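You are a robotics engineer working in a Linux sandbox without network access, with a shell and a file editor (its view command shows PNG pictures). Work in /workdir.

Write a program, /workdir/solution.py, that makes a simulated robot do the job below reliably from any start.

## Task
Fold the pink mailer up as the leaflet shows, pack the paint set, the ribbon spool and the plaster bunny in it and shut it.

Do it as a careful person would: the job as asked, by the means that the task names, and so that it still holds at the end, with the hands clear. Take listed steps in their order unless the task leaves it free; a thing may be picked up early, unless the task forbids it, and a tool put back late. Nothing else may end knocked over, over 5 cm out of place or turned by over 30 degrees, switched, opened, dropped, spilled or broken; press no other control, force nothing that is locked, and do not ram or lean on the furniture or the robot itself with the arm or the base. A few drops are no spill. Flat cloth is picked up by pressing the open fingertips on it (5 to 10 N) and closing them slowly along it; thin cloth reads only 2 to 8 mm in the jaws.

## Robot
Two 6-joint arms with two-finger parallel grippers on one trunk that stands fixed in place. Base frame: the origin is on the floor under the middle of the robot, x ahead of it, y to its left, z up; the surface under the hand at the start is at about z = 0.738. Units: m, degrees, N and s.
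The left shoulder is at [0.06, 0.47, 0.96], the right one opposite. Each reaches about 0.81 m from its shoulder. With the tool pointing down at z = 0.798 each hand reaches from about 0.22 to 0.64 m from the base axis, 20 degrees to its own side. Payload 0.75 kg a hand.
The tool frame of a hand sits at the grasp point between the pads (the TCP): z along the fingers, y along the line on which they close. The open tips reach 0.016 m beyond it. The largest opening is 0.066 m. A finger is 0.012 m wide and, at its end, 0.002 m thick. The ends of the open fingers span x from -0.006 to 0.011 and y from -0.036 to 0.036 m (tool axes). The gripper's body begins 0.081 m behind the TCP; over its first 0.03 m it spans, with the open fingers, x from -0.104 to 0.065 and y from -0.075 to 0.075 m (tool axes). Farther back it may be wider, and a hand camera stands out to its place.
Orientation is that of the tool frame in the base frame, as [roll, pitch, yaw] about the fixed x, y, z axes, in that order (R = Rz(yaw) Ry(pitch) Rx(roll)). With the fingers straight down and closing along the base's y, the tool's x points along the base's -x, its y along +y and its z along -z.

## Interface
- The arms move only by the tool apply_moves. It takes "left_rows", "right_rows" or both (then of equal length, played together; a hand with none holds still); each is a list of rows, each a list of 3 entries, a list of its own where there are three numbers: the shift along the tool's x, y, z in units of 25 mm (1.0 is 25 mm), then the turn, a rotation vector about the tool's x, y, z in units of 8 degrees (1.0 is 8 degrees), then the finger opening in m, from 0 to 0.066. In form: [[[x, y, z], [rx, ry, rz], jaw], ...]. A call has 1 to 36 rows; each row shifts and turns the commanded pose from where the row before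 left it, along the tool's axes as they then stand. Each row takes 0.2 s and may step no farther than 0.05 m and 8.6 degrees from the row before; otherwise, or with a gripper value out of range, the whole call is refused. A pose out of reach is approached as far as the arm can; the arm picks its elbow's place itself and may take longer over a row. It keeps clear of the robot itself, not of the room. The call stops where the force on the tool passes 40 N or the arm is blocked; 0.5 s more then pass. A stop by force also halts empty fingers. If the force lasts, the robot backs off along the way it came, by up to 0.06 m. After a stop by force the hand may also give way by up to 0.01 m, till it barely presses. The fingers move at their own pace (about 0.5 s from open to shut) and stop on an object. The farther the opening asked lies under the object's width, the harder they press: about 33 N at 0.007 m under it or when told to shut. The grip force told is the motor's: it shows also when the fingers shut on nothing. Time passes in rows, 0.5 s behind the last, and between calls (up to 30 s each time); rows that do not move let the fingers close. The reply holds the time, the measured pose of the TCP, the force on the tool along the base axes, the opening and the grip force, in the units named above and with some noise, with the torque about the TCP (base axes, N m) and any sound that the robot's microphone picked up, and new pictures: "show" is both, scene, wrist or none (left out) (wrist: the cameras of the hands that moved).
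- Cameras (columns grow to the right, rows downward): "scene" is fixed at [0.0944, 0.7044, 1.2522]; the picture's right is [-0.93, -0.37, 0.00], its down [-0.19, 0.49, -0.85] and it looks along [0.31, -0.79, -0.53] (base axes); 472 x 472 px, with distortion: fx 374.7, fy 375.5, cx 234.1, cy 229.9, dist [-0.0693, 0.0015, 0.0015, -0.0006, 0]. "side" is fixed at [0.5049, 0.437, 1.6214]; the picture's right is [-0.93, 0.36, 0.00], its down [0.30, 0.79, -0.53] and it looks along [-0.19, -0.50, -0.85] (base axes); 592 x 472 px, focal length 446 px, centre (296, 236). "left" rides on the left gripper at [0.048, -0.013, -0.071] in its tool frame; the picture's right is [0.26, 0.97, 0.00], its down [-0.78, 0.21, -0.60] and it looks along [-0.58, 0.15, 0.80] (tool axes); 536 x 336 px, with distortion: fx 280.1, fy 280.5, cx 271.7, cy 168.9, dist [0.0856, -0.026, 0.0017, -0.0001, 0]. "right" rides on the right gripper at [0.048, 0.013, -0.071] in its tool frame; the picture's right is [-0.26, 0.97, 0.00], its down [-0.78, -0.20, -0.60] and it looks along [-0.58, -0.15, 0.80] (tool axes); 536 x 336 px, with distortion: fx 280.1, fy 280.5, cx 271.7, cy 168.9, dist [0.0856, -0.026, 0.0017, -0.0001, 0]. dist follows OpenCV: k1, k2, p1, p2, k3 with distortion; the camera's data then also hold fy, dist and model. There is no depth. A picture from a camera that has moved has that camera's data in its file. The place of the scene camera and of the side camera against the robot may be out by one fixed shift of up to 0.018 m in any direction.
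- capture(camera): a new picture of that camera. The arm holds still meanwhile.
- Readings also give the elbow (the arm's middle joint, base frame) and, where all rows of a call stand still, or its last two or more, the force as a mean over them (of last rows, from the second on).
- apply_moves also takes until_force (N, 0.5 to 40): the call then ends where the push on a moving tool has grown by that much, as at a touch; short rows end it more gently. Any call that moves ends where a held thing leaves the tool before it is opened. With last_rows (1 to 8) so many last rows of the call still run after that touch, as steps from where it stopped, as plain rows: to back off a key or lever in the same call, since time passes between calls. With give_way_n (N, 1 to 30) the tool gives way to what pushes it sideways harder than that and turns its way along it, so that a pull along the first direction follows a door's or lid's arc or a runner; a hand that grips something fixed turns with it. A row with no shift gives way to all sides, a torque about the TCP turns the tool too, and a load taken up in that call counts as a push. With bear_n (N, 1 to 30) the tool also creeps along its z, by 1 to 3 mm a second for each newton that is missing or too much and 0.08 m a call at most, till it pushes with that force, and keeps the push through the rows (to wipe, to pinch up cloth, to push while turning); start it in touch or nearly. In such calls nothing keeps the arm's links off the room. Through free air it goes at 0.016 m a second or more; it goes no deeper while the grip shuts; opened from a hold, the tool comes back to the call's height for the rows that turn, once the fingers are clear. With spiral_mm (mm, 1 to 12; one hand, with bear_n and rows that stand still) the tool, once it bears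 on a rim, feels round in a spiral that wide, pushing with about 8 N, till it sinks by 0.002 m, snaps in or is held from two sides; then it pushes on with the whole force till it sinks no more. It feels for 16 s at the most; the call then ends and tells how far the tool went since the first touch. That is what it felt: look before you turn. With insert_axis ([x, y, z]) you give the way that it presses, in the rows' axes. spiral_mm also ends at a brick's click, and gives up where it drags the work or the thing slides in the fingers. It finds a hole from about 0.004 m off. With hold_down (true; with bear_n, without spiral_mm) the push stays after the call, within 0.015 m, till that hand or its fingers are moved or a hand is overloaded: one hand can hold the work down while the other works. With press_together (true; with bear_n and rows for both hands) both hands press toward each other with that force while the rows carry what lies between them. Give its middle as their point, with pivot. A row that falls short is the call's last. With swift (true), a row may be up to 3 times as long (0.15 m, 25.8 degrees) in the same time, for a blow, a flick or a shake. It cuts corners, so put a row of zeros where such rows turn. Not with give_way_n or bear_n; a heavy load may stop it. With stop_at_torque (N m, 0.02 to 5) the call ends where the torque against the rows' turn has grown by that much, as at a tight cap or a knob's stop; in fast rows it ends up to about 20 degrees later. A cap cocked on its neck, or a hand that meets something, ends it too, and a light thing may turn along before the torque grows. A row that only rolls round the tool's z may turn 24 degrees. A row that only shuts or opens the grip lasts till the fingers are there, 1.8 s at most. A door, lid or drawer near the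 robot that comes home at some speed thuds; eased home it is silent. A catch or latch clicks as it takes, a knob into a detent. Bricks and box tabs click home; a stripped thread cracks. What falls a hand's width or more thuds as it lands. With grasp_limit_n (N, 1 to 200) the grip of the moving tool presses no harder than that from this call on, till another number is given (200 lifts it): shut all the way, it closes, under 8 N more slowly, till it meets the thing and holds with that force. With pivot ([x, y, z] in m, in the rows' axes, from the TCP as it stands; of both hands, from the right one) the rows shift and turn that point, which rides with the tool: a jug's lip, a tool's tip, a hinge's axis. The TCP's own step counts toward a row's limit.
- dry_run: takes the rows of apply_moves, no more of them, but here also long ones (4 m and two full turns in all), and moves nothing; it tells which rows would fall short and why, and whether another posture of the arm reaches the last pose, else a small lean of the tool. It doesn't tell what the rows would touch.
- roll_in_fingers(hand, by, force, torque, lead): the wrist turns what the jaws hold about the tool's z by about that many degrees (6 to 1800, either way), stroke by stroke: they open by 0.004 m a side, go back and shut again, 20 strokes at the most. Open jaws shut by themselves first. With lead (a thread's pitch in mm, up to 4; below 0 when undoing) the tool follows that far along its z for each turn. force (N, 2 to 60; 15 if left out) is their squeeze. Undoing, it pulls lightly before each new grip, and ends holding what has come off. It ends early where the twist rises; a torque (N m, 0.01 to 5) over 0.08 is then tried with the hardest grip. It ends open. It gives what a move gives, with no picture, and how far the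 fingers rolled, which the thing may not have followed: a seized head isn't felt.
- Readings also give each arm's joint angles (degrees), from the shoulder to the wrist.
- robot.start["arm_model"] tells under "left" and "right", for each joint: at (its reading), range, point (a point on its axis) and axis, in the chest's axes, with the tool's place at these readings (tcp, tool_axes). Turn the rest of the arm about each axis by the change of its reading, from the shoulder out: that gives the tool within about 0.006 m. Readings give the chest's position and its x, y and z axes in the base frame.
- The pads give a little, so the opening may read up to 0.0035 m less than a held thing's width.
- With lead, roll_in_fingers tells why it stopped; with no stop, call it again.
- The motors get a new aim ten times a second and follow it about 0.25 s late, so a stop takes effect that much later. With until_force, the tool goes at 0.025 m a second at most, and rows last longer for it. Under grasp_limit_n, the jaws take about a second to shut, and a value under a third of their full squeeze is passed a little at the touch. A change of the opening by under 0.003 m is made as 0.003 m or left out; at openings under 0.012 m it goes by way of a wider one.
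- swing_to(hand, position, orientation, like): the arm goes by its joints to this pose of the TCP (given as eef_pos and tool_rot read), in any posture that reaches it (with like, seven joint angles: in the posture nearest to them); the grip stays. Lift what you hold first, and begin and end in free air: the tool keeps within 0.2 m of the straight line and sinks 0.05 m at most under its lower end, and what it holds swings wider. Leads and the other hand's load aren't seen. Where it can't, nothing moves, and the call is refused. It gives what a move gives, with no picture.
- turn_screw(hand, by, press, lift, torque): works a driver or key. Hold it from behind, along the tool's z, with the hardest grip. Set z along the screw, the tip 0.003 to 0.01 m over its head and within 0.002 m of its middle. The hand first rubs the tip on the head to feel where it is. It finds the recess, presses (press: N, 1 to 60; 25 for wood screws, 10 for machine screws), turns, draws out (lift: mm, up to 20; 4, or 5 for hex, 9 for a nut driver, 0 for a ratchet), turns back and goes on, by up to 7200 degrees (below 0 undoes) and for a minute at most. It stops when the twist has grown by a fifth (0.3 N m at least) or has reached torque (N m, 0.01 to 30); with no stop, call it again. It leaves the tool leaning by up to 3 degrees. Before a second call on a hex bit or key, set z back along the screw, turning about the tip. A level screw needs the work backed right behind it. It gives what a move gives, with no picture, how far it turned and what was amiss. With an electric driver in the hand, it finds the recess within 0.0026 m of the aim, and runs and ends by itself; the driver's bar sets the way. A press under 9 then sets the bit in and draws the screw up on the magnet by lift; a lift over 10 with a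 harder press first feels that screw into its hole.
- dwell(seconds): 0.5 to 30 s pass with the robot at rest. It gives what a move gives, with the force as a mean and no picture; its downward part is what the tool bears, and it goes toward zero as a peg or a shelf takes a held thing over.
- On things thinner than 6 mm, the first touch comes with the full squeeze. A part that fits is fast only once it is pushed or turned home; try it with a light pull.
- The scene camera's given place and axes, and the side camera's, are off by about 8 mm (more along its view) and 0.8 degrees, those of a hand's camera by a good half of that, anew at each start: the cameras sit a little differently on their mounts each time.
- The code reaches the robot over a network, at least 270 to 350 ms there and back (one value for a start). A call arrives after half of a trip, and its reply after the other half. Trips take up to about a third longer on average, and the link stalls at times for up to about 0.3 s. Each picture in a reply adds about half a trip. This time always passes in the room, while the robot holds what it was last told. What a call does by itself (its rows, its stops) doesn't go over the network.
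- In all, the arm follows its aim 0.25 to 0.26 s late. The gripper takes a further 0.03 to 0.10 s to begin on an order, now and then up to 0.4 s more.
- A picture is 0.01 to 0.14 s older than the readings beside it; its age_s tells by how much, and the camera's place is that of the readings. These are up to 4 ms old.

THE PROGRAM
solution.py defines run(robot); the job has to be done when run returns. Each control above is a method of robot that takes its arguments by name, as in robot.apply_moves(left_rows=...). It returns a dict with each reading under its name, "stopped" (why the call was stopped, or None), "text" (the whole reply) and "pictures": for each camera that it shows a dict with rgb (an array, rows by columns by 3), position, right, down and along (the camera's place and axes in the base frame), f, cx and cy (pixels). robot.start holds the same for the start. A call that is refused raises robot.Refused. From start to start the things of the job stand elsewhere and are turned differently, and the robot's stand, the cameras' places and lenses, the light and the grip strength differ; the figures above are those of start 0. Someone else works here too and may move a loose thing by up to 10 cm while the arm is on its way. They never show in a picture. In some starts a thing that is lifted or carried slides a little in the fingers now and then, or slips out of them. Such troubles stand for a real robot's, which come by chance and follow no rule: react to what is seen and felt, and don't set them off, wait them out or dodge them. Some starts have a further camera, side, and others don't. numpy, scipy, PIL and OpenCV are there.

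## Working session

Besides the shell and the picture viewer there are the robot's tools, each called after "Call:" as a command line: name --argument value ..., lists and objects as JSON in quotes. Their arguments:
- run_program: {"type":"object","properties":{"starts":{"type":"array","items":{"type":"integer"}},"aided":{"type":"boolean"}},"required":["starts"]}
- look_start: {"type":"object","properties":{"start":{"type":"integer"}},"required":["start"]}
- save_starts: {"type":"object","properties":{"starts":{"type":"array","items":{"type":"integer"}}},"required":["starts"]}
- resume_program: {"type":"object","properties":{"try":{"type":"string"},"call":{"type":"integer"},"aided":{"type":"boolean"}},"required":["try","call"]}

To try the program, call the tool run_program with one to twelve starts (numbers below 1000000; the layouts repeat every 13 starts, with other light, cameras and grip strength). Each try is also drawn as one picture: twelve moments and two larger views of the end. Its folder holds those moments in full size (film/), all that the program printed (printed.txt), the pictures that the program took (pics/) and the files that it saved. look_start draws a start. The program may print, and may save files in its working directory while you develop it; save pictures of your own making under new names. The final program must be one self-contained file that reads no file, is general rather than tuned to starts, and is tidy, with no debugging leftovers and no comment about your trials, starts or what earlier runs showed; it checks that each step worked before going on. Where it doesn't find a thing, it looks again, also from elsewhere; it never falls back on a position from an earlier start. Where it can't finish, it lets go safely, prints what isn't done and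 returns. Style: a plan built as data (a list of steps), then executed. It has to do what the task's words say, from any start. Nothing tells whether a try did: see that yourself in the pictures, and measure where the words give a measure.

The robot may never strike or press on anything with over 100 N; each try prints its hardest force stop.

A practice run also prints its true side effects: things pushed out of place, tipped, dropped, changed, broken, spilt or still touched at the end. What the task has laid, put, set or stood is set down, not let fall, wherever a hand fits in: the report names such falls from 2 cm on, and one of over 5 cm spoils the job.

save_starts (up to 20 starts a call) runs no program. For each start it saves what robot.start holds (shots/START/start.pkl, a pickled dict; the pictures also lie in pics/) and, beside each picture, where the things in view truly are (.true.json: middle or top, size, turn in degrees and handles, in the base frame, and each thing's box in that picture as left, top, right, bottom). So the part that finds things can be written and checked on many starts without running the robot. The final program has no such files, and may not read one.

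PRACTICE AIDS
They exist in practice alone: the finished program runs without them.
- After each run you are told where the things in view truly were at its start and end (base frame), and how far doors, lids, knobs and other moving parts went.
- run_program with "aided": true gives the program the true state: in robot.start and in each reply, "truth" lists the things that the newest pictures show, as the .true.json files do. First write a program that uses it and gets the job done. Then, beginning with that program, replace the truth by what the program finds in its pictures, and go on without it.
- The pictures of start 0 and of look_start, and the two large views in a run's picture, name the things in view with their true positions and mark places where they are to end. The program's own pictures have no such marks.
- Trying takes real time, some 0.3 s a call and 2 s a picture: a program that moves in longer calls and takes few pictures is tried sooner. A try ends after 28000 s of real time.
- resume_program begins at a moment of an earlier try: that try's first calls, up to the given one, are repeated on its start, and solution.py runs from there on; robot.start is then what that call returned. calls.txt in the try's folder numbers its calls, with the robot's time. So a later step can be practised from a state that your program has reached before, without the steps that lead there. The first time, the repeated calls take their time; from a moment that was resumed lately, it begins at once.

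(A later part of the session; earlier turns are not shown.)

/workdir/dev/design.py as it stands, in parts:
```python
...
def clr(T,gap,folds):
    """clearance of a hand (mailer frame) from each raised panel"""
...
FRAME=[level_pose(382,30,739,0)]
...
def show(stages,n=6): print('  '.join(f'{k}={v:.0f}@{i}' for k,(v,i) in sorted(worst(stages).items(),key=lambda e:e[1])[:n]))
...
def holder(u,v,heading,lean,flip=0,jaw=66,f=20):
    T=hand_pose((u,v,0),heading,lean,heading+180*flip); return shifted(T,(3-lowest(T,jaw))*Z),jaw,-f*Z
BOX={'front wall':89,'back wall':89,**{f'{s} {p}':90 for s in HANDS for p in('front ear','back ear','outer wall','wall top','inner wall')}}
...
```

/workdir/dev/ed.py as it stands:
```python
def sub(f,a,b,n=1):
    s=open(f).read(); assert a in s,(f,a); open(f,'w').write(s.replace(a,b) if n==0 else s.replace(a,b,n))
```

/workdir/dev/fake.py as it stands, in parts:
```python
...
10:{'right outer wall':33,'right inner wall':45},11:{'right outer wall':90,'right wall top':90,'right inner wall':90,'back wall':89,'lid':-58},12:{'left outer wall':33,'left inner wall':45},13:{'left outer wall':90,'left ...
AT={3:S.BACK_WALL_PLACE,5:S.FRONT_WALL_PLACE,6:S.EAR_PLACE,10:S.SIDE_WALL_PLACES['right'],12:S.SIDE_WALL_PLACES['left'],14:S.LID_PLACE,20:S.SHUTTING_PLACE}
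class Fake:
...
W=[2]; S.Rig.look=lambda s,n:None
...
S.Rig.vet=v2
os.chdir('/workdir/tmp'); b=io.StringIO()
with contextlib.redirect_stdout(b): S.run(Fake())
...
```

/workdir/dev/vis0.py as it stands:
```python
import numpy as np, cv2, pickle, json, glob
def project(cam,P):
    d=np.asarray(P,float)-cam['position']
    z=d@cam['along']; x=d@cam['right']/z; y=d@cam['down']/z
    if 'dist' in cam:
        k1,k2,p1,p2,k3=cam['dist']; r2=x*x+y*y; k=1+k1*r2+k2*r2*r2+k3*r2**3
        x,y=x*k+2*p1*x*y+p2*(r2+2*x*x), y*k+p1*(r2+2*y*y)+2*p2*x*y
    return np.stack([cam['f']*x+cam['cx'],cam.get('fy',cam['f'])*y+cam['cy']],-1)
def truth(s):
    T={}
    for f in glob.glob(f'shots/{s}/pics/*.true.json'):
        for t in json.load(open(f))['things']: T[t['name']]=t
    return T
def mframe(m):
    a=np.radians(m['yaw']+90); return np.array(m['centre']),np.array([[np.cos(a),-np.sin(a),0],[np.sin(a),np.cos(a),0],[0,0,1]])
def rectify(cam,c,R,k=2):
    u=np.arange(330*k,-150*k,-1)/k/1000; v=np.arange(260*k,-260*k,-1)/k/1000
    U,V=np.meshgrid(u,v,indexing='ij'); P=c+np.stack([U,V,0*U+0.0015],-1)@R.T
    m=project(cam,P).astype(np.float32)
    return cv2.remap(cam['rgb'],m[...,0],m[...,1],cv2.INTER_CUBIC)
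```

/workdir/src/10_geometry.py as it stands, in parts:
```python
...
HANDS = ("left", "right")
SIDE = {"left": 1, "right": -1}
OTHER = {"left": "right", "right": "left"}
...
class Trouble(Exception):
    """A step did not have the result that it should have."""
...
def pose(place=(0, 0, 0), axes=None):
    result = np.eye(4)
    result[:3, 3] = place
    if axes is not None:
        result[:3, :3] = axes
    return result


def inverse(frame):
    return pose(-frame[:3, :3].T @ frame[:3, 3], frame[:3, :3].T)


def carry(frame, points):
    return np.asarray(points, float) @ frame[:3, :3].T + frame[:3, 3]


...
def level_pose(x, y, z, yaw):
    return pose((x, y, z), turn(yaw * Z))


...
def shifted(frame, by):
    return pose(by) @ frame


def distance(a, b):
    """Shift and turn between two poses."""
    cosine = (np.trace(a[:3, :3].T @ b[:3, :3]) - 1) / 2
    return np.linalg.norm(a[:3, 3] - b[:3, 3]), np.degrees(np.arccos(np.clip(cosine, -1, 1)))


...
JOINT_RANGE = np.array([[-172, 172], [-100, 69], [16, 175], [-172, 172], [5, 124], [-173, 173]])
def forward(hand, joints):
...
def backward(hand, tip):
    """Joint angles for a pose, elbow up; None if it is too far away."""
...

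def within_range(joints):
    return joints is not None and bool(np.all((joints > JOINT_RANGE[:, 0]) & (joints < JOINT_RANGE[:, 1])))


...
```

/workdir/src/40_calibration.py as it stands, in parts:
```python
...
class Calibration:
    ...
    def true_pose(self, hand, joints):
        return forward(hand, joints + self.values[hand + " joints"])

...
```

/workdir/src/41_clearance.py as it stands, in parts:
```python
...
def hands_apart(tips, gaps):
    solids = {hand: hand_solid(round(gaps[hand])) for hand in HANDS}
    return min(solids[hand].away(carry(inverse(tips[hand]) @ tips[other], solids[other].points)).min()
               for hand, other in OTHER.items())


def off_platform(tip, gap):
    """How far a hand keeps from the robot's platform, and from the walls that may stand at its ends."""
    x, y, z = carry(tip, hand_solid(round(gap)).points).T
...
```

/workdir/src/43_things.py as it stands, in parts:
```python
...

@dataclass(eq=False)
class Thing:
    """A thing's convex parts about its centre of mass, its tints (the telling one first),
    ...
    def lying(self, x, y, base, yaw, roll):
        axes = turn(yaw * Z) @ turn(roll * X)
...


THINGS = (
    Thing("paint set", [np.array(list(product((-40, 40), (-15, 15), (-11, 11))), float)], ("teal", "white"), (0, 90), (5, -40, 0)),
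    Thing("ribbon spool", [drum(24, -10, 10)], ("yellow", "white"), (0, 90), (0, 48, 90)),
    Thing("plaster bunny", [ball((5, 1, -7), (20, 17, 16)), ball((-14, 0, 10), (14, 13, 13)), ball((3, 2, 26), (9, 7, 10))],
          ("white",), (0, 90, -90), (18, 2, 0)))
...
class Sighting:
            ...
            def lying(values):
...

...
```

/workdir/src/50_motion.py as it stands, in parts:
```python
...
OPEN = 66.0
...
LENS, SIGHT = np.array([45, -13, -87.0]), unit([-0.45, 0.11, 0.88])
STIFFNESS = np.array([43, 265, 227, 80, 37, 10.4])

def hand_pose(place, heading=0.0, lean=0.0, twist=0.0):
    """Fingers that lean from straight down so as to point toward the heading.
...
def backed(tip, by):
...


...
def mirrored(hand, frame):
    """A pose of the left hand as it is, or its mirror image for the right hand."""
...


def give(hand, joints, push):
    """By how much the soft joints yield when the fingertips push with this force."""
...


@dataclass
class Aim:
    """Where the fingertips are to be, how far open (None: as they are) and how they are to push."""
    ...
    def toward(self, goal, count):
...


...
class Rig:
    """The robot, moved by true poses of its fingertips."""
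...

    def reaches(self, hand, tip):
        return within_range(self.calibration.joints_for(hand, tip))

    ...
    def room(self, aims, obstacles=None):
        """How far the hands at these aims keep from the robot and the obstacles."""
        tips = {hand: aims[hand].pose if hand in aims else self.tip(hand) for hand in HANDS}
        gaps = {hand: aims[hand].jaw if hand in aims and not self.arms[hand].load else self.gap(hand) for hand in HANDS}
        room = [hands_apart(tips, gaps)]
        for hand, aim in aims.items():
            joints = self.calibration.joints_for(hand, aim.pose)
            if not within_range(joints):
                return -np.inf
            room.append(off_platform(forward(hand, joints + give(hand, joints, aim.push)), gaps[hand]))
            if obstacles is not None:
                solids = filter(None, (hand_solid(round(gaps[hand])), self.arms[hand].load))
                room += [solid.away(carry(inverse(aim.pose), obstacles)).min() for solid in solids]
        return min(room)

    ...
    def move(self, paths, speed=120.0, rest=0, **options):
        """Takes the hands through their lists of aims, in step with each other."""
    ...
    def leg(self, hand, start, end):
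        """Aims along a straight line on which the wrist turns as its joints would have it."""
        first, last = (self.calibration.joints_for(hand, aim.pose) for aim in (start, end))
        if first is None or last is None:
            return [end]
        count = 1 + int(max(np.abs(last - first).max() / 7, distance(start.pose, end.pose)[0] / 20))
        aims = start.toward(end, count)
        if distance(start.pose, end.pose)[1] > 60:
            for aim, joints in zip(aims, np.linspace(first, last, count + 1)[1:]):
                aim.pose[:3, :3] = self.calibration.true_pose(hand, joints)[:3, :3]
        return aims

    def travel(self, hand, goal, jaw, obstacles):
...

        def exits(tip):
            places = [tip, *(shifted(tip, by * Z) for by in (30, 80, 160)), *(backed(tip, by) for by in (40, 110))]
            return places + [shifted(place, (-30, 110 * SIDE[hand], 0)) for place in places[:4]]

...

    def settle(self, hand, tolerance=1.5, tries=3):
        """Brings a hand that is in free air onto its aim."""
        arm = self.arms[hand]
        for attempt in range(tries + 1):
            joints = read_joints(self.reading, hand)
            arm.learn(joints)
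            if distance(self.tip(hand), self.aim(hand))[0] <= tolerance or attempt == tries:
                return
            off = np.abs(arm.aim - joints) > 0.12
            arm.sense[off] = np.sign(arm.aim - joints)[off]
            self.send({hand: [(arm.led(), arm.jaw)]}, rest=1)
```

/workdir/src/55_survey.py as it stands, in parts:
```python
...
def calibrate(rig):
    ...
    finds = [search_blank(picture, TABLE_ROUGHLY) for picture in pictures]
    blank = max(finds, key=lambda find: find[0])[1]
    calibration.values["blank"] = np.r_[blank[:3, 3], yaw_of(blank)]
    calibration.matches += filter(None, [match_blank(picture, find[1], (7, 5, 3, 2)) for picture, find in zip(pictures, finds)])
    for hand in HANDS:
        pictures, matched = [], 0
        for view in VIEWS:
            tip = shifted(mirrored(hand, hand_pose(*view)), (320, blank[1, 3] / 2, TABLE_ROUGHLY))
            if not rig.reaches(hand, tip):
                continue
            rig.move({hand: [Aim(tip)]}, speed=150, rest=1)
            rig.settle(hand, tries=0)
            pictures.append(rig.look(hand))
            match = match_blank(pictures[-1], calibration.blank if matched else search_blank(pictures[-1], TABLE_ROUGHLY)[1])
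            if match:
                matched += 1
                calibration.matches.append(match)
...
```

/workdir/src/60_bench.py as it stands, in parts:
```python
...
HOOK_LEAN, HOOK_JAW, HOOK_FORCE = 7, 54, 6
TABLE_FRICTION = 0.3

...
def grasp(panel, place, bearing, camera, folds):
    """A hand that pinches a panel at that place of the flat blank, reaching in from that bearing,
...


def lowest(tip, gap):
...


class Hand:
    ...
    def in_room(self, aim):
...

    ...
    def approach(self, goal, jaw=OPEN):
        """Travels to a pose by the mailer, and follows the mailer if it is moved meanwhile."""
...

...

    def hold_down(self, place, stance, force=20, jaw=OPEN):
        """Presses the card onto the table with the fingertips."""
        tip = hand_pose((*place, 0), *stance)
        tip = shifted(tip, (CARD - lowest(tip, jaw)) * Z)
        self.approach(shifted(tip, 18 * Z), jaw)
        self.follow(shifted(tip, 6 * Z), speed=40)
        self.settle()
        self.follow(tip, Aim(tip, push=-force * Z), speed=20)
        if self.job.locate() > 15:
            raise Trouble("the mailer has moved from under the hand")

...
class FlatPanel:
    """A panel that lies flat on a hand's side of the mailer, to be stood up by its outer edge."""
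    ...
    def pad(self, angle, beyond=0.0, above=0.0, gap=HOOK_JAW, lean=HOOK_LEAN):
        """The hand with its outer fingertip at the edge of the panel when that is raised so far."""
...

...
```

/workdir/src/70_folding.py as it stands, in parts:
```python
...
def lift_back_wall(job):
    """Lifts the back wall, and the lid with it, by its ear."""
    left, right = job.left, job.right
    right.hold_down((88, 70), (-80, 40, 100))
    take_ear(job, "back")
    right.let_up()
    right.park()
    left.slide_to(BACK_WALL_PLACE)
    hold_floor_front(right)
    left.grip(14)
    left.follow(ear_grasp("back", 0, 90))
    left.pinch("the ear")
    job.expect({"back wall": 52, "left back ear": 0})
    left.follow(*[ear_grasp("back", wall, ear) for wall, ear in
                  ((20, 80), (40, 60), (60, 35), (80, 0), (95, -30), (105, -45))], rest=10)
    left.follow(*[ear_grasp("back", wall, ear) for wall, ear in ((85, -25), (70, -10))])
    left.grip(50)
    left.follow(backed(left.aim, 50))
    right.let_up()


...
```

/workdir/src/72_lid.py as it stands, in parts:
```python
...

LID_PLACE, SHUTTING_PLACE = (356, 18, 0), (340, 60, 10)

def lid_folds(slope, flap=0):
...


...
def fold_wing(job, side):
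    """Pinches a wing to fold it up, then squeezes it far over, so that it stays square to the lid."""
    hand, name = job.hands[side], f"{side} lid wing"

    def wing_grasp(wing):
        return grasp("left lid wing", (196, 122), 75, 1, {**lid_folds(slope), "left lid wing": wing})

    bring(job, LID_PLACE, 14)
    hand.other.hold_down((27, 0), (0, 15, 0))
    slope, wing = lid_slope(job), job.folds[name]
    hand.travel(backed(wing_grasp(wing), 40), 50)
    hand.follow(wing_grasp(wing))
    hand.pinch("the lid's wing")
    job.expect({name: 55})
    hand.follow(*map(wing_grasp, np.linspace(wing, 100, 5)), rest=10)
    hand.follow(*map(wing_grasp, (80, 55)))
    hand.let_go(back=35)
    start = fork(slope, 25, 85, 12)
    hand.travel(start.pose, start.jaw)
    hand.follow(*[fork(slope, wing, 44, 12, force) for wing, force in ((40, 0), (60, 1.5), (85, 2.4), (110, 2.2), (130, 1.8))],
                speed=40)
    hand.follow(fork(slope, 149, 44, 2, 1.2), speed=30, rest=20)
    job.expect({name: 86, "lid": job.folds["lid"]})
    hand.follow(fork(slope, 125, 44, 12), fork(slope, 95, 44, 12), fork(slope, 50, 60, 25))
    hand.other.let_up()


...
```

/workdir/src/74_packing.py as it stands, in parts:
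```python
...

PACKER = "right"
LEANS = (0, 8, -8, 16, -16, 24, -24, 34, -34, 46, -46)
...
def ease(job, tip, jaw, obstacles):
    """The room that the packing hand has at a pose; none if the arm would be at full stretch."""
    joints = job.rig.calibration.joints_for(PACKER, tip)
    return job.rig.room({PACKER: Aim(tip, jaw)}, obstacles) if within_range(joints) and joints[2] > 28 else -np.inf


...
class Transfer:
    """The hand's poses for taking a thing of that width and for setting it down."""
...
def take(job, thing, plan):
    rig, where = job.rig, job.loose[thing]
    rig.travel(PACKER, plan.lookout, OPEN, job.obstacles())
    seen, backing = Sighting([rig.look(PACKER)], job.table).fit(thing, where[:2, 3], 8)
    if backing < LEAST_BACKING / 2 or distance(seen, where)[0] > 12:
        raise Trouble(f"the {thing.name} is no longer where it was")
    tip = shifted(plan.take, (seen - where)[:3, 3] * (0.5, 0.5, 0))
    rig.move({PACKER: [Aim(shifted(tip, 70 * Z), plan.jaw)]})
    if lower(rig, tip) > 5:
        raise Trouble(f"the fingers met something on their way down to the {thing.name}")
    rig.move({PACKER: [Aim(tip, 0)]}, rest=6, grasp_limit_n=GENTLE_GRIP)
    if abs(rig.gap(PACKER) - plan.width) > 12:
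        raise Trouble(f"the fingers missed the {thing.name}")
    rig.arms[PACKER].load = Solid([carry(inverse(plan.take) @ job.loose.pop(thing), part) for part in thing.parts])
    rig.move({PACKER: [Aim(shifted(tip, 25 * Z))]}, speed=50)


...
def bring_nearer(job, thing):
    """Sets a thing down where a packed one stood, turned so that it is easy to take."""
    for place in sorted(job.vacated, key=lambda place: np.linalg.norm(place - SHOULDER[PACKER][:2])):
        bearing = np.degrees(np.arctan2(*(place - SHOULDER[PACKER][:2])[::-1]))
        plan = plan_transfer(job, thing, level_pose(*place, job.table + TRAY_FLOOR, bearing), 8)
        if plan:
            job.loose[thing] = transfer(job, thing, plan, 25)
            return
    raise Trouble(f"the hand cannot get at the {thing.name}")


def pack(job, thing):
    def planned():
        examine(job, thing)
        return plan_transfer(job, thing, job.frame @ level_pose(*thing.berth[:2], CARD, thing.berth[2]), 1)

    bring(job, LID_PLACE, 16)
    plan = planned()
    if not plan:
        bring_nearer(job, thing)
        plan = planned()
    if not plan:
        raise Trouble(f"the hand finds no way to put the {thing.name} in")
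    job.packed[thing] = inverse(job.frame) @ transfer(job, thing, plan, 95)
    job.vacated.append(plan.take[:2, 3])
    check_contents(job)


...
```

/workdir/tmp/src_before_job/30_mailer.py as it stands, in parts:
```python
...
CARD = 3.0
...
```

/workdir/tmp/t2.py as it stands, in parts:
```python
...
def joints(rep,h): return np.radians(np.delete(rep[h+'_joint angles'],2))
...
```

```bash
cd /workdir && cat > tmp/b.py <<'EOF'
import sys; sys.path[:0]=['/workdir','/workdir/dev']
from design import *
FRAME[0]=level_pose(356,18,739,0)
def mk(u,lean,bearing,tw=0):
    out=[]
    for side in HANDS:
      for slope in (25,38):
        for wing in (0,100):
            f={**BOX,**lid_folds(slope,78),'left lid wing':wing}; T=grasp("left lid wing",(196,122),bearing,1,f)
            f['right lid wing']=wing*(side=='right'); f['left lid wing']=wing if side=='left' else 87
            out.append(({side:(backed(T,40*(wing==0)),3,0*Z),OTHER[side]:holder(u,0,0,lean)},f,{side:[side[0].upper()+'LW']}))
    return out
for x in ((27,15,75),(27,22,75),(30,25,70),(33,28,70),(30,25,65),(36,30,75)): print(x,end=' '); show(mk(*x))
import itertools
hook=FlatPanel(None,90,90,55); H=[(hook.pad(0,3.5,25,OPEN),66),(hook.pad(0),54),(hook.pad(50),54),(hook.pad(64,0,-17,lean=0),54),(hand_pose((90,90,25),twist=180),14)]
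places=[(x,y,a) for x in (240,305,370) for y in (-80,30,160) for a in (-42,-28,-10,10,33,45)]
res=[]
for h,l,t in itertools.product((-110,-95,-80,-65,-50),(15,25,32,40),(40,60,80,100,120,150,180)):
    T=hand_pose((88,70,3),h,l,t); T=shifted(T,(3-lowest(T,66))*Z); M=mirrored('right',T)
    c=min(hands_apart({'left':a,'right':M},{'left':g,'right':66}) for a,g in H)
    if c<12: continue
    ok=0
    for p in places:
        q=backward('right',level_pose(p[0],p[1],739,p[2])@M); ok+=q is not None and np.minimum(q-JOINT_RANGE[:,0],JOINT_RANGE[:,1]-q).min()>4 and q[2]>32
    res.append((ok,round(c),h,l,t))
print(len(places),sorted(res)[::-1][:14])
EOF
python3 tmp/b.py
```

```text
(27, 15, 75) hands=-13@3  r:q3=2@5  r:LIW.rail=15@0  r:RIW.rail=15@0  l:RIW.rail=15@4  l:LIW.rail=15@4
(27, 22, 75) r:q3=2@5  hands=4@3  r:LWT.rail=10@0  r:LIW.rail=10@0  r:RWT.rail=10@0  r:RIW.rail=10@0
(30, 25, 70) r:q3=-16@5  r:J3=0@5  r:LWT.rail=10@0  r:LIW.rail=10@0  r:RWT.rail=10@0  r:RIW.rail=10@0
(33, 28, 70) r:q3=-16@5  r:J3=0@5  r:LWT.rail=10@0  r:LIW.rail=10@0  r:RWT.rail=10@0  r:RIW.rail=10@0
(30, 25, 65) r:far=-57@5  l:q3=5@1  r:LWT.rail=10@0  r:LIW.rail=10@0  r:RWT.rail=10@0  r:RIW.rail=10@0
(36, 30, 75) r:q3=2@5  r:FW.D405=10@0  l:FW.D405=10@4  r:LWT.rail=10@0  r:LIW.rail=10@0  r:RWT.rail=10@0
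54 [(np.int64(44), 38, -50, 25, 180), (np.int64(44), 36, -50, 40, 100), (np.int64(44), 35, -50, 25, 60), (np.int64(44), 29, -50, 25, 150), (np.int64(44), 29, -50, 25, 40), (np.int64(44), 13, -50, 25, 100), (np.int64(44), 12, -50, 25, 80), (np.int64(43), 43, -50, 32, 60), (np.int64(43), 39, -50, 40, 80), (np.int64(43), 26, -50, 32, 100), (np.int64(43), 22, -50, 32, 120), (np.int64(43), 19, -50, 32, 80), (np.int64(43), 16, -50, 25, 120), (np.int64(42), 57, -65, 40, 180)]
```

```bash
cd /workdir && python3 - <<'EOF'
s=open('tmp/b.py').read()
s=s.replace("((27,15,75),(27,22,75),(30,25,70),(33,28,70),(30,25,65),(36,30,75))","((27,26,75),(27,28,78),(24,28,80),(27,31,80))")
s=s.replace("ok=0","ok=[]").replace("ok+=q is","ok+=[q is").replace("q[2]>32","q[2]>32]").replace("res.append((ok,","res.append((np.array(ok),")
s=s[:s.index('print(len(places)')]+'''
cov=[r for r in res if r[2:]==(-80,40,100)][0][0]; print(cov.sum())
for _ in range(3):
    b=max(res,key=lambda r:((r[0]|cov).sum(),r[1])); cov=cov|b[0]; print(b[1:],cov.sum())
print([p for p,c in zip(places,cov) if not c])
'''
open('tmp/b.py','w').write(s)
EOF
python3 tmp/b.py
```

```text
(27, 26, 75) r:q3=2@5  r:LWT.rail=10@0  r:LIW.rail=10@0  r:RWT.rail=10@0  r:RIW.rail=10@0  l:RWT.rail=10@4
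(27, 28, 78) r:q3=8@5  r:LWT.rail=10@0  r:LIW.rail=10@0  r:RWT.rail=10@0  r:RIW.rail=10@0  l:RWT.rail=10@4
(24, 28, 80) r:LWT.rail=10@0  r:LIW.rail=10@0  r:RWT.rail=10@0  r:RIW.rail=10@0  l:RWT.rail=10@4  l:RIW.rail=10@4
(27, 31, 80) r:FW.f=10@0  l:FW.f=10@4  r:LWT.rail=10@0  r:LIW.rail=10@0  r:RWT.rail=10@0  r:RIW.rail=10@0
35
(52, -50, 40, 60) 49
(64, -95, 40, 180) 49
(64, -95, 40, 180) 49
[(240, 160, 45), (305, 160, 33), (305, 160, 45), (370, 160, 33), (370, 160, 45)]
```

```bash
cd /workdir && python3 - <<'EOF'
import sys; sys.path.insert(0,'dev')
from ed import sub
f='src/60_bench.py'
sub(f,'''    def hold_down(self, place, stance, force=20, jaw=OPEN):
        """Presses the card onto the table with the fingertips."""
        tip = hand_pose((*place, 0), *stance)
        tip = shifted(tip, (CARD - lowest(tip, jaw)) * Z)
        self.approach(shifted(tip, 18 * Z), jaw)
''','''    def hold_down(self, place, *stances):
        """Presses the card onto the table with the open fingertips, in the first stance that suits the arm."""
        tips = [hand_pose((*place, 0), *stance) for stance in stances]
        tip = max(tips, key=lambda tip: min(7, self.rig.leeway(self.name, self.in_room(tip).pose)))
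        tip = shifted(tip, (CARD - lowest(tip, OPEN)) * Z)
        self.approach(shifted(tip, 18 * Z))
''')
sub(f,"Aim(tip, push=-force * Z), speed=20)\n        if self.job","Aim(tip, push=-HOLDING_FORCE * Z), speed=20)\n        if self.job")
sub(f,"TABLE_FRICTION = 0.3","HOLDING_FORCE, TABLE_FRICTION = 20, 0.3")
sub('src/10_geometry.py','''def within_range(joints):
    return joints is not None and bool(np.all((joints > JOINT_RANGE[:, 0]) & (joints < JOINT_RANGE[:, 1])))''','''def leeway(joints):
    """How far the joint that is nearest to an end of its range can still go."""
    return -np.inf if joints is None else np.minimum(joints - JOINT_RANGE[:, 0], JOINT_RANGE[:, 1] - joints).min()''')
f='src/50_motion.py'
sub(f,'''    def reaches(self, hand, tip):
        return within_range(''','''    def leeway(self, hand, tip):
        return leeway(''')
sub(f,"if not within_range(joints):","if leeway(joints) < 0:")
sub('src/55_survey.py',"if not rig.reaches(hand, tip):","if rig.leeway(hand, tip) < 0:")
sub('src/74_packing.py',"within_range(joints) and joints[2] > 28","leeway(joints) > 3 and joints[2] > 28")
sub('src/70_folding.py',"(88, 70), (-80, 40, 100))","(88, 70), (-80, 40, 100), (-50, 40, 60), (-50, 50, 60))")
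sub('src/72_lid.py',"(27, 0), (0, 15, 0)","(27, 0), (0, 28, 0)")
sub('src/72_lid.py',"(196, 122), 75,","(196, 122), 79,")
EOF
./mk; for l in 3 6 10; do python3 dev/fake.py $l 3 3; done; python3 dev/fake.py 9 15 21;  for l in 0 1 2 6 8; do python3 dev/fake.py $l 17 19; done 2>&1 | cut -c1-220
```

```text
layout 3 calls 4    TROUBLE 39 hold_down>follow>follow>move>v2>vet an arm cannot follow its path @335,-19,13  3@39 lift the back wall FAIL q100 (274,-3,-26)  |  real 0s
layout 6 calls 36 real 2s
layout 10 calls 36 real 2s
layout 9 calls 122 CRASH KeyError(Thing(name='plaster bunny', parts=[array([[ -7.,  -9., -16.], real 6s
PLAN paint set lean 0.0 [  19.   45.   79.   -2.   55. -112.] [  57.   52.   66.   -2.   61. -123.]
VET pack plan = planned() | r:q3=35@13 /15
PLAN ribbon spool lean 8.0 [21. 52. 64. -1. 54. -2.] [ 61.  66.  38.   3.  68. -30.]
VET pack job.packed[thing] = inverse(job.frame) @ | r:q3=31@27 /28
VET pack job.packed[thing] = inverse(job.frame) @ | r:q3=32@0 /1
VET pack job.packed[thing] = inverse(job.frame) @ | r:q3=35@0 /1
VET pack job.packed[thing] = inverse(job.frame) @ | r:q3=32@8 /9
VET pack check_contents(job) | r:q3=22@4 /9
VET stand_back hand.park() | r:q3=31@0 /16
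PLAN plaster bunny lean 0.0 [ 15.  34. 101.  -2.  44. -23.] [58. 63. 42. -2. 74. 58.]
layout 0 calls 86 CRASH KeyError(Thing(name='plaster bunny', parts=[array([[ -7.,  -9., -16.], real 3s
PLAN paint set lean 0.0 [ 19.  33. 102.  -2.  44.  16.] [57. 52. 64. -2. 63. 57.]
PLAN ribbon spool lean 8.0 [ 24.  35.  99.   9.  42. 106.] [ 61.  64.  41.   3.  67. 149.]
VET pack job.packed[thing] = inverse(job.frame) @ | r:q3=35@22 /23
PLAN plaster bunny lean 0.0 [  8.  30. 107.  -2.  42. -82.] [  59.   62.   44.   -2.   73. -121.]
layout 1 calls 87 CRASH KeyError(Thing(name='plaster bunny', parts=[array([[ -7.,  -9., -16.], real 3s
PLAN paint set lean 0.0 [  18.   23.  123.   -2.   33. -124.] [  57.   51.   66.   -2.   62. -123.]
PLAN ribbon spool lean 8.0 [  4.  18. 134.  13.  30.  61.] [ 61.  64.  41.   3.  67. 149.]
VET pack job.packed[thing] = inverse(job.frame) @ | r:q3=35@28 /29
PLAN plaster bunny lean 0.0 [ 23.  31. 106.  -2.  42. 139.] [58. 63. 42. -2. 74. 58.]
layout 2 calls 88 CRASH KeyError(Thing(name='plaster bunny', parts=[array([[ -7.,  -9., -16.], real 3s
PLAN paint set lean 24.0 [ 30.  65.  40.  12.  53. 146.] [ 66.  45.  81. -32.  46. -95.]
VET pack job.packed[thing] = inverse(job.frame) @ | r:q3=29@25 /27
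VET pack job.packed[thing] = inverse(job.frame) @ | r:q3=34@0 /2
layout 6 calls 24    TROUBLE 52 perform>pack>transfer>put>put>travel the right hand finds no clear way @335,-19,13 17@59 pack the paint set FAIL q100 (356,18,0)  |  real 9s
PLAN paint set lean 0.0 [ 18.  41.  88.  -2.  50. -29.] [57. 53. 64. -2. 61. 57.]
PLAN ribbon spool lean 8.0 [ 10.  42.  88.   2.  42. 158.] [ 61.  65.  41.   3.  66. 149.]
PLAN plaster bunny lean 0.0 [  28.   36.   98.   -2.   45. -106.] [  59.   62.   44.   -2.   72. -121.]
layout 8 calls 87 CRASH KeyError(Thing(name='plaster bunny', parts=[array([[ -7.,  -9., -16.], real 4sVET lift_back_wall right.hold_down((88, 70), (-80, 40, 100) | r:platform=9@18 /19
VET lift_back_wall right.hold_down((88, 70), (-80, 40, 100) | r:platform=5@1 /2
VET lift_back_wall right.hold_down((88, 70), (-80, 40, 100) | r:platform=-6@4 /5
PLAN paint set lean 0.0 [10. 45. 77. -2. 56.  1.] [57. 52. 64. -2. 62. 57.]
PLAN ribbon spool lean 8.0 [ 17.  42.  85.   2.  44. 158.] [ 61.  64.  41.   3.  67. 149.]
VET pack job.packed[thing] = inverse(job.frame) @ | r:q3=35@26 /27
PLAN plaster bunny lean 0.0 [  2.  45.  78.  -2.  56. -95.] [  59.   62.   44.   -2.   73. -121.]
```

```bash
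cd /workdir && python3 - <<'EOF'
import sys; sys.path.insert(0,'dev')
from ed import sub
sub('src/50_motion.py','''                aim.pose[:3, :3] = self.calibration.true_pose(hand, joints)[:3, :3]
''','''                swung = self.calibration.true_pose(hand, joints)
                aim.pose = shifted(swung, (aim.pose - swung)[2, 3] * Z)
''')
sub('src/50_motion.py','"""Aims along a straight line on which the wrist turns as its joints would have it."""','"""Aims along a straight line or, for a wide turn, as the joints would swing but without dipping."""')
sub('src/74_packing.py','''@ job.loose.pop(thing), part) for part in thing.parts])
''','''@ where, part) for part in thing.parts])
    del job.loose[thing]
''')
sub('src/72_lid.py',"(356, 18, 0)","(356, 8, 0)")
sub('src/60_bench.py','''        tips = [hand_pose((*place, 0), *stance) for stance in stances]
        tip = max(tips, key=lambda tip: min(7, self.rig.leeway(self.name, self.in_room(tip).pose)))
''','''        def suits(tip):
            aim = self.in_room(Aim(tip, OPEN, -HOLDING_FORCE * Z))
            return min(7, self.rig.leeway(self.name, aim.pose), self.rig.room({self.name: aim}) - 5)

        tip = max((hand_pose((*place, 0), *stance) for stance in stances), key=suits)
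''')
s=open('tmp/b.py').read()
s=s.replace("q[2]>32]","q[2]>32 and off_platform(forward('right',q+give('right',q,-20*Z)),66)>12]").replace("for x in ((27,26,75),(27,28,78),(24,28,80),(27,31,80))","for x in ()")
open('tmp/b.py','w').write(s)
EOF
./mk; python3 tmp/b.py
```

```text
30
(20, -50, 15, 150) 42
(52, -50, 40, 60) 46
(64, -95, 40, 180) 46
[(240, -80, -42), (240, 30, -42), (240, 160, -42), (240, 160, 45), (305, 160, 33), (305, 160, 45), (370, 160, 33), (370, 160, 45)]
```

```bash
cd /workdir && sed -i 's/(-80, 40, 100), (-50, 40, 60), (-50, 50, 60))/(-80, 40, 100), (-50, 40, 60), (-50, 15, 150))/' src/70_folding.py && ./mk && (for l in 3 6 10; do python3 dev/fake.py $l 3 4; done; python3 dev/fake.py 6 14 21; for l in 3 4 5 7 10 11 12; do Q=1 python3 dev/fake.py $l 17 19 2>/dev/null; done) 2>&1 | cut -c1-200
```

```text
layout 3 calls 58 real 3s
layout 6 calls 58 real 3s
layout 10 calls 58 real 3s
PLAN paint set lean 24.0 [ 30.  65.  40.  12.  53. 146.] [ 65.  44.  84. -33.  44. -94.]
VET pack job.packed[thing] = inverse(job.frame) @ | r:q3=29@25 /27
VET pack job.packed[thing] = inverse(job.frame) @ | r:q3=34@0 /2
layout 6 calls 83    TROUBLE 111 perform>pack>transfer>put>put>travel the right hand finds no clear way  17@118 pack the paint set FAIL q100 (356,8,0)  |  real 12s
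layout 3 calls 109 real 4s
layout 4 calls 108 real 3s
layout 5 calls 106 real 5s
layout 7 calls 105 real 6s
layout 10 calls 108 real 4s
layout 11 calls 109 real 4s
layout 12 calls 108 real 4s
```

```bash
cd /workdir && python3 - <<'EOF'
import sys; sys.path.insert(0,'dev')
from ed import sub
def between(f,a,b,new):
    s=open(f).read(); i=s.index(a); j=s.index(b,i) if b else len(s); open(f,'w').write(s[:i]+new+s[j:])
open('dev/ed.py','a').write('''def between(f,a,b,new):
    s=open(f).read(); i=s.index(a); j=s.index(b,i) if b else len(s); open(f,'w').write(s[:i]+new+s[j:])
''')
between('src/50_motion.py',"        def exits(tip):","    def settle(",'''        def exits(aim):
            tip = aim.pose
            places = [tip, *(shifted(tip, by * Z) for by in (30, 80, 160)), *(backed(tip, by) for by in (40, 110))]
            places += [shifted(place, (-30, 110 * SIDE[hand], 0)) for place in places[:4]]
            return [Aim(place, aim.jaw) for place in places + [pose(TURNING_PLACE * (1, SIDE[hand], 1), tip[:3, :3])]]

        def length(corners):
            return np.linalg.norm(np.diff([aim.pose[:3, 3] for aim in corners], axis=0), axis=1).sum()

        def wanted(aim):
            return min(14, *(room - 2 + 0.1 * distance(aim.pose, near.pose)[0] for near, room in tight))

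        @lru_cache(None)
        def clear(first, last, slack):
            return all(self.room({hand: aim}, obstacles) > wanted(aim) - slack for aim in self.leg(hand, first, last)[::-1])

        tight = [(aim, self.room({hand: aim}, obstacles)) for aim in (start, end)]
        ways = sorted(product([start], exits(start), exits(end), [end]), key=length)
        for slack, (_, out, back, _) in product((0, 8), ways):
            if clear(start, out, slack) and clear(back, end, slack) and clear(out, back, slack):
                leaving = [Aim(aim.pose) for aim in self.leg(hand, start, out)]
                return self.move({hand: leaving + self.leg(hand, out, back) + self.leg(hand, back, end)}, speed=200)
        raise Trouble(f"the {hand} hand finds no clear way")

''')
sub('src/50_motion.py',"@dataclass\nclass Aim:","@dataclass(eq=False)\nclass Aim:")
sub('src/50_motion.py',"STIFFNESS = np","TURNING_PLACE = np.array([420, 280, 930.0])\nSTIFFNESS = np")
EOF
./mk;  python3 dev/fake.py 6 17 21 2>&1 | cut -c1-200
```

```text
PLAN paint set lean 24.0 [ 30.  65.  40.  12.  53. 146.] [ 65.  44.  84. -33.  44. -94.]
VET pack job.packed[thing] = inverse(job.frame) @ | r:q3=29@25 /27
VET pack job.packed[thing] = inverse(job.frame) @ | r:q3=34@0 /2
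layout 6 calls 24    TROUBLE 52 perform>pack>transfer>put>put>travel the right hand finds no clear way @335,-19,13 17@59 pack the paint set FAIL q100 (356,8,0)  |  real 8s
```

```bash
cd /workdir && python3 - <<'EOF' 2>&1 | tail -32
import sys; sys.argv=['',6,17,17]
s=open('/workdir/dev/fake.py').read()
s=s.replace("os.chdir(","""_tr=S.Rig.travel
def tr(s,h,goal,jaw,ob):
    try: _tr(s,h,goal,jaw,ob)
    except S.Trouble:
        for T in (s.aim(h),goal):
            H=S.pose((420,-280,930),T[:3,:3])
            print(T[:3,3],[round(float(s.room({h:a},ob)),0) for a in s.leg(h,S.Aim(T,0),S.Aim(H,0))],S.backward(h,H),file=sys.stderr)
        raise
S.Rig.travel=tr
os.chdir(""")
exec(s)
EOF
```

```text
PLAN paint set lean 24.0 [ 30.  65.  40.  12.  53. 146.] [ 65.  44.  84. -33.  44. -94.]
VET pack job.packed[thing] = inverse(job.frame) @ | r:q3=29@25 /27
VET pack job.packed[thing] = inverse(job.frame) @ | r:q3=34@0 /2
[ 625. -114.  782.] [25.0, 24.0, 32.0, 36.0, 47.0, 50.0, 57.0, 63.0, 69.0, 75.0, 82.0, 89.0, 96.0, 104.0, 105.0, 114.0] [ 20.   1. 116.  20.  46. 131.]
[364. -32. 850.] [10.0, 4.0, 1.0, 10.0, 28.0, 46.0, 63.0, 73.0, 91.0, 105.0, 113.0, 118.0, 125.0, 129.0] [  35.    0.  116.  -19.   45. -133.]
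layout 6 calls 24    TROUBLE 52 pack>transfer>put>put>tr>travel the right hand finds no clear way @335,-19,13 17@59 pack the paint set FAIL q100 (356,8,0)  |  real 8s
```

```bash
cd /workdir && python3 - <<'EOF'
import sys; sys.path.insert(0,'dev')
from ed import sub,between
f='src/50_motion.py'
sub(f," + [pose(TURNING_PLACE * (1, SIDE[hand], 1), tip[:3, :3])]]","]")
between(f,"        ways = sorted(product","        raise Trouble(f\"the {hand} hand finds",'''        aside = [Aim(pose(TURNING_PLACE * (1, SIDE[hand], 1), aim.pose[:3, :3]), aim.jaw) for aim in (start, end)]
        ways = [(start, out, *detour, back, end) for out, detour, back in product(exits(start), ([], aside), exits(end))]
        for slack, way in product((0, 8), sorted(ways, key=length)):
            pairs = list(zip(way, way[1:]))
            if all(clear(*pair, slack) for pair in pairs[-1:] + pairs):
                leaving, *rest = (self.leg(hand, *pair) for pair in pairs)
                return self.move({hand: sum(rest, [Aim(aim.pose) for aim in leaving])}, speed=200)
''')
EOF
./mk;  python3 dev/fake.py 6 17 21 2>&1 | cut -c1-200
```

```text
PLAN paint set lean 24.0 [ 30.  65.  40.  12.  53. 146.] [ 65.  44.  84. -33.  44. -94.]
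VET pack job.packed[thing] = inverse(job.frame) @ | r:q3=29@25 /27
VET pack job.packed[thing] = inverse(job.frame) @ | r:q3=34@0 /2
layout 6 calls 24    TROUBLE 52 perform>pack>transfer>put>put>travel the right hand finds no clear way @335,-19,13 17@59 pack the paint set FAIL q100 (356,8,0)  |  real 8s
```

```bash
cd /workdir && python3 - <<'EOF' 2>&1 | tail -32 | cut -c1-200
import sys; sys.argv=['',6,17,17]
s=open('/workdir/dev/fake.py').read()
s=s.replace("os.chdir(","""_tr=S.Rig.travel
def tr(s,h,goal,jaw,ob):
    try: _tr(s,h,goal,jaw,ob)
    except S.Trouble:
        print(goal,file=sys.stderr)
        for T in (goal,S.shifted(goal,(0,0,30)),S.shifted(goal,(0,0,80)),S.shifted(goal,(0,0,160))):
            H=S.pose((420,-280,930),T[:3,:3])
            print(T[:3,3],[round(float(s.room({h:a},ob)),0) for a in s.leg(h,S.Aim(T,0),S.Aim(H,0))],clr(S.inverse(S.job.frame)@T,30,S.job.folds).get('RLW.f'),file=sys.stderr)
        print([round(float(s.room({h:a},ob)),0) for a in s.leg(h,S.Aim(S.pose((420,-280,930),s.aim(h)[:3,:3]),0),S.Aim(H,0))],file=sys.stderr)
        raise
S.Rig.travel=tr
os.chdir(""")
exec(s)
EOF
```

```text
PLAN paint set lean 24.0 [ 30.  65.  40.  12.  53. 146.] [ 65.  44.  84. -33.  44. -94.]
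VET pack job.packed[thing] = inverse(job.frame) @ | r:q3=29@25 /27
VET pack job.packed[thing] = inverse(job.frame) @ | r:q3=34@0 /2
[[  1.   0.   0. 364.]
 [  0.  -1.   0. -32.]
 [  0.   0.  -1. 850.]
 [  0.   0.   0.   1.]]
[364. -32. 850.] [10.0, 4.0, 1.0, 10.0, 28.0, 46.0, 63.0, 73.0, 91.0, 105.0, 113.0, 118.0, 125.0, 129.0] 49.691673350399626
[364. -32. 880.] [11.0, 9.0, 7.0, 16.0, 35.0, 54.0, 73.0, 88.0, 103.0, 117.0, 120.0, 127.0, 129.0] 52.42262564015681
[364. -32. 930.] [28.0, 26.0, 25.0, 23.0, 35.0, 54.0, 73.0, 92.0, 108.0, 122.0, 127.0, 128.0, 129.0] 59.2411936036428
[ 364.  -32. 1010.] [86.0, 80.0, 74.0, 68.0, 63.0, 57.0, 63.0, 81.0, 99.0, 116.0, 127.0, 137.0, 133.0, 129.0] 126.03314358194586
[114.0, 112.0, 112.0, 112.0, 114.0, 118.0, 117.0, 119.0, 119.0, 120.0, 119.0, 121.0, 121.0, 122.0, 123.0, 124.0, -inf, -inf, -inf, -inf, -inf, 135.0, 140.0, 144.0, 148.0, 151.0, 149.0, 147.0, 145.0, 1
layout 6 calls 24    TROUBLE 52 pack>transfer>put>put>tr>travel the right hand finds no clear way @335,-19,13 17@59 pack the paint set FAIL q100 (356,8,0)  |  real 7s
```

```bash
cd /workdir && sed -i 's/        if distance(start.pose, end.pose)\[1\] > 60:/        if np.abs(last - first).max() > 60:/' src/50_motion.py && ./mk;  python3 dev/fake.py 6 2 21 2>&1 | cut -c1-200
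```

```text
VET raise_front_wall right.hold_down((30, 40), (0, 0, 0)) | r:q3=36@20 /23
VET fold_ear hand.travel(backed(ear_top_grasp(end, wa | r:platform=10@40 /42
PLAN paint set lean 24.0 [ 30.  65.  40.  12.  53. 146.] [ 65.  44.  84. -33.  44. -94.]
VET pack job.packed[thing] = inverse(job.frame) @ | r:q3=29@25 /27
VET pack job.packed[thing] = inverse(job.frame) @ | r:q3=34@0 /2
layout 6 calls 401    TROUBLE 436 <module>>run>do>perform>pack>bring_nearer the hand cannot get at the ribbon spool  18@436 pack the ribbon spool FAIL q100 (356,8,0)  |  real 16s
```

```bash
cd /workdir && sed -i 's/LID_PLACE, SHUTTING_PLACE = (356, 8, 0), (340, 60, 10)/LID_PLACE, PACKING_PLACE = (356, 15, 0), (338, 20, 21)/; s/SHUTTING_PLACE/PACKING_PLACE/' src/72_lid.py && sed -i 's/bring(job, LID_PLACE, 16)/bring(job, PACKING_PLACE, 14)/' src/74_packing.py && sed -i 's/bring(job, PACKING_PLACE)/bring(job, PACKING_PLACE, 20)/' src/72_lid.py && ./mk;  python3 dev/fake.py 6 14 21 2>&1 | cut -c1-200;  python3 dev/fake.py 1 17 21 2>&1 | cut -c1-200
```

```text
Traceback (most recent call last):
  File "/workdir/dev/fake.py", line 12, in <module>
    AT={3:S.BACK_WALL_PLACE,5:S.FRONT_WALL_PLACE,6:S.EAR_PLACE,10:S.SIDE_WALL_PLACES['right'],12:S.SIDE_WALL_PLACES['left'],14:S.LID_PLACE,20:S.SHUTTING_PLACE}
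                                                                                                                                              ^^^^^^^^^^^^^^^^
AttributeError: module 'solution' has no attribute 'SHUTTING_PLACE'. Did you mean: 'TURNING_PLACE'?
Traceback (most recent call last):
  File "/workdir/dev/fake.py", line 12, in <module>
    AT={3:S.BACK_WALL_PLACE,5:S.FRONT_WALL_PLACE,6:S.EAR_PLACE,10:S.SIDE_WALL_PLACES['right'],12:S.SIDE_WALL_PLACES['left'],14:S.LID_PLACE,20:S.SHUTTING_PLACE}
                                                                                                                                              ^^^^^^^^^^^^^^^^
AttributeError: module 'solution' has no attribute 'SHUTTING_PLACE'. Did you mean: 'TURNING_PLACE'?
```

```bash
cd /workdir && sed -i 's/20:S.SHUTTING_PLACE/17:S.PACKING_PLACE/' dev/fake.py;  python3 dev/fake.py 6 14 21 2>&1 | cut -c1-200;  python3 dev/fake.py 1 17 21 2>&1 | cut -c1-200
```

```text
PLAN paint set lean 24.0 [ 30.  65.  40.  12.  53. 146.] [  64.   42.   88.  -30.   34. -116.]
VET pack job.packed[thing] = inverse(job.frame) @ | r:q3=29@25 /27
VET pack job.packed[thing] = inverse(job.frame) @ | r:q3=34@0 /2
PLAN ribbon spool lean 16.0 [ 38.  65.  37.   4.  61. -19.] [ 61.  56.  56.  13.  57. -57.]
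VET pack job.packed[thing] = inverse(job.frame) @ | r:q3=33@1 /2
VET pack job.packed[thing] = inverse(job.frame) @ | r:q3=35@0 /1
layout 6 calls 144    TROUBLE 179 <module>>run>do>perform>pack>bring_nearer the hand cannot get at the plaster bunny  19@179 pack the plaster bunny FAIL q100 (338,20,21)  |  real 8s
PLAN paint set lean 0.0 [ 19.  33. 102.  -2.  44.  16.] [58. 53. 63. -2. 63. 37.]
PLAN ribbon spool lean 8.0 [23. 36. 97.  9. 46. 91.] [ 63.  60.  48.   5.  65. 129.]
PLAN plaster bunny lean 0.0 [  8.  30. 107.  -2.  42. -82.] [  61.   60.   47.   -2.   72. -140.]
VET raise_lid hand.follow(*[Aim(wing_grasp(slope), pus | l:platform=-1@18 /19
layout 1 calls 123    TROUBLE 158 raise_lid>follow>follow>move>v2>vet an arm cannot follow its path  20@158 raise the lid FAIL q100 (338,20,21) L8 |  real 4s
```

```bash
cd /workdir && sed -i 's/LID_PLACE, PACKING_PLACE = (356, 15, 0), (338, 20, 21)/LID_PLACE, SHUTTING_PLACE = (356, 15, 0), (366, 60, 12)/; s/bring(job, PACKING_PLACE, 20)/bring(job, SHUTTING_PLACE, 14)/' src/72_lid.py && sed -i 's/^PACKER = "right"/PACKER, PACKING_PLACE = "right", (338, 20, 21)/' src/74_packing.py && sed -i 's/17:S.PACKING_PLACE/17:S.PACKING_PLACE,20:S.SHUTTING_PLACE/' dev/fake.py; ./mk; python3 dev/fake.py 1 20 21 2>&1 | cut -c1-200; cat > tmp/b.py <<'EOF'
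import sys; sys.path[:0]=['/workdir','/workdir/dev']
from design import *
from vis0 import truth
t=THINGS[2]; T=truth(6)[t.name]; W=t.lying(*1000*np.array(T['centre'][:2]),1000*T['foot_top_z'][0],T['yaw'],0); P=carry(W,t.points); print(T)
for tw in T['yaw']+np.arange(0,360,15):
    r=[]
    for lean in (46,-46,54,-54):
        G=hand_pose((*W[:2,3],P[:,2].min()+16),tw,lean,tw)@pose(8*Z); p=Transfer(G,G,30); q=[backward('right',x) for x in (G,shifted(G,70*Z),p.lookout)]
        if q[0] is not None: r.append((lean,[None if x is None else (round(x[2]),round(leeway(x))) for x in q]))
    if r: print(tw,round(np.ptp(P@toward(tw+90))),r)
EOF
python3 tmp/b.py
```

```text
layout 1 calls 40 real 2s
{'name': 'plaster bunny', 'centre': [0.688, -0.164, 0.781], 'size': [0.058, 0.037, 0.059], 'yaw': -36.0, 'tilt': 0, 'foot_top_z': [0.751, 0.81]}
-21.0 34 [(54, [(27, -9), (32, 0), (43, 8)])]
-6.0 39 [(46, [(46, 2), (47, 10), (54, 17)]), (54, [(53, 3), (55, 12), (64, 19)])]
9.0 45 [(46, [(57, 8), (58, 15), (65, 22)]), (54, [(64, 8), (66, 15), (75, 16)])]
24.0 49 [(46, [(61, 2), (62, 0), (69, 0)]), (54, [(68, -3), (70, 2), (79, 0)])]
39.0 51 [(46, [(59, 9), (60, 16), (67, 21)]), (54, [(65, 9), (67, 11), (77, 11)])]
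54.0 53 [(46, [(50, 4), (51, 12), (58, 18)]), (54, [(56, 5), (59, 13), (68, 21)])]
69.0 52 [(46, [(28, -6), (31, 2), (39, 9)]), (54, [(37, -4), (41, 4), (50, 12)])]
159.0 34 [(-54, [(25, -9), (30, 0), (52, 8)])]
174.0 39 [(-46, [(44, 2), (45, 9), (68, 19)]), (-54, [(52, 3), (54, 12), (73, 19)])]
189.0 45 [(-46, [(56, 7), (56, 15), (79, 17)]), (-54, [(63, 8), (65, 16), (85, 15)])]
204.0 49 [(-46, [(59, 9), (60, 17), (83, 4)]), (-54, [(67, -3), (68, 3), (89, 1)])]
219.0 51 [(-46, [(57, 8), (58, 16), (81, 12)]), (-54, [(64, 9), (66, 12), (87, 11)])]
234.0 53 [(-46, [(48, 4), (49, 11), (71, 21)]), (-54, [(55, 5), (58, 13), (77, 20)])]
249.0 52 [(-46, [(26, -7), (28, 1), (54, 12)]), (-54, [(36, -4), (39, 4), (59, 12)])]
```

```bash
cd /workdir && sed -i 's/leeway(joints) > 3 and/leeway(joints) > 1 and/; s/TRAY_FLOOR, bearing), 8)/TRAY_FLOOR, bearing), 12)/' src/74_packing.py && ./mk && python3 dev/fake.py 6 17 21 2>&1 | cut -c1-200
```

```text
PLAN paint set lean 24.0 [ 30.  67.  36.  12.  55. -33.] [ 64.  42.  87. -29.  35.  63.]
VET pack job.packed[thing] = inverse(job.frame) @ | r:q3=33@2 /3
VET pack job.packed[thing] = inverse(job.frame) @ | r:q3=35@0 /1
PLAN ribbon spool lean 16.0 [ 38.  65.  37.   4.  61. -19.] [ 61.  56.  56.  13.  57. -57.]
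VET pack job.packed[thing] = inverse(job.frame) @ | r:q3=33@1 /2
VET pack job.packed[thing] = inverse(job.frame) @ | r:q3=35@0 /1
PLAN plaster bunny lean 46.0 [ 35.  67.  44. -47.  39.  69.] [33. 54. 72. -2.  7.  1.]
VET pack bring_nearer(job, thing) | r:J2=2@0 /1
VET pack bring_nearer(job, thing) | r:J5=2@0 /1
PLAN plaster bunny lean 24.0 [  35.   64.   42.  -10.   50. -158.] [  67.   48.   75.  -27.   41. -118.]
VET pack job.packed[thing] = inverse(job.frame) @ | r:q3=31@24 /26
VET pack job.packed[thing] = inverse(job.frame) @ | r:q3=36@0 /2
layout 6 calls 176 real 8s
```

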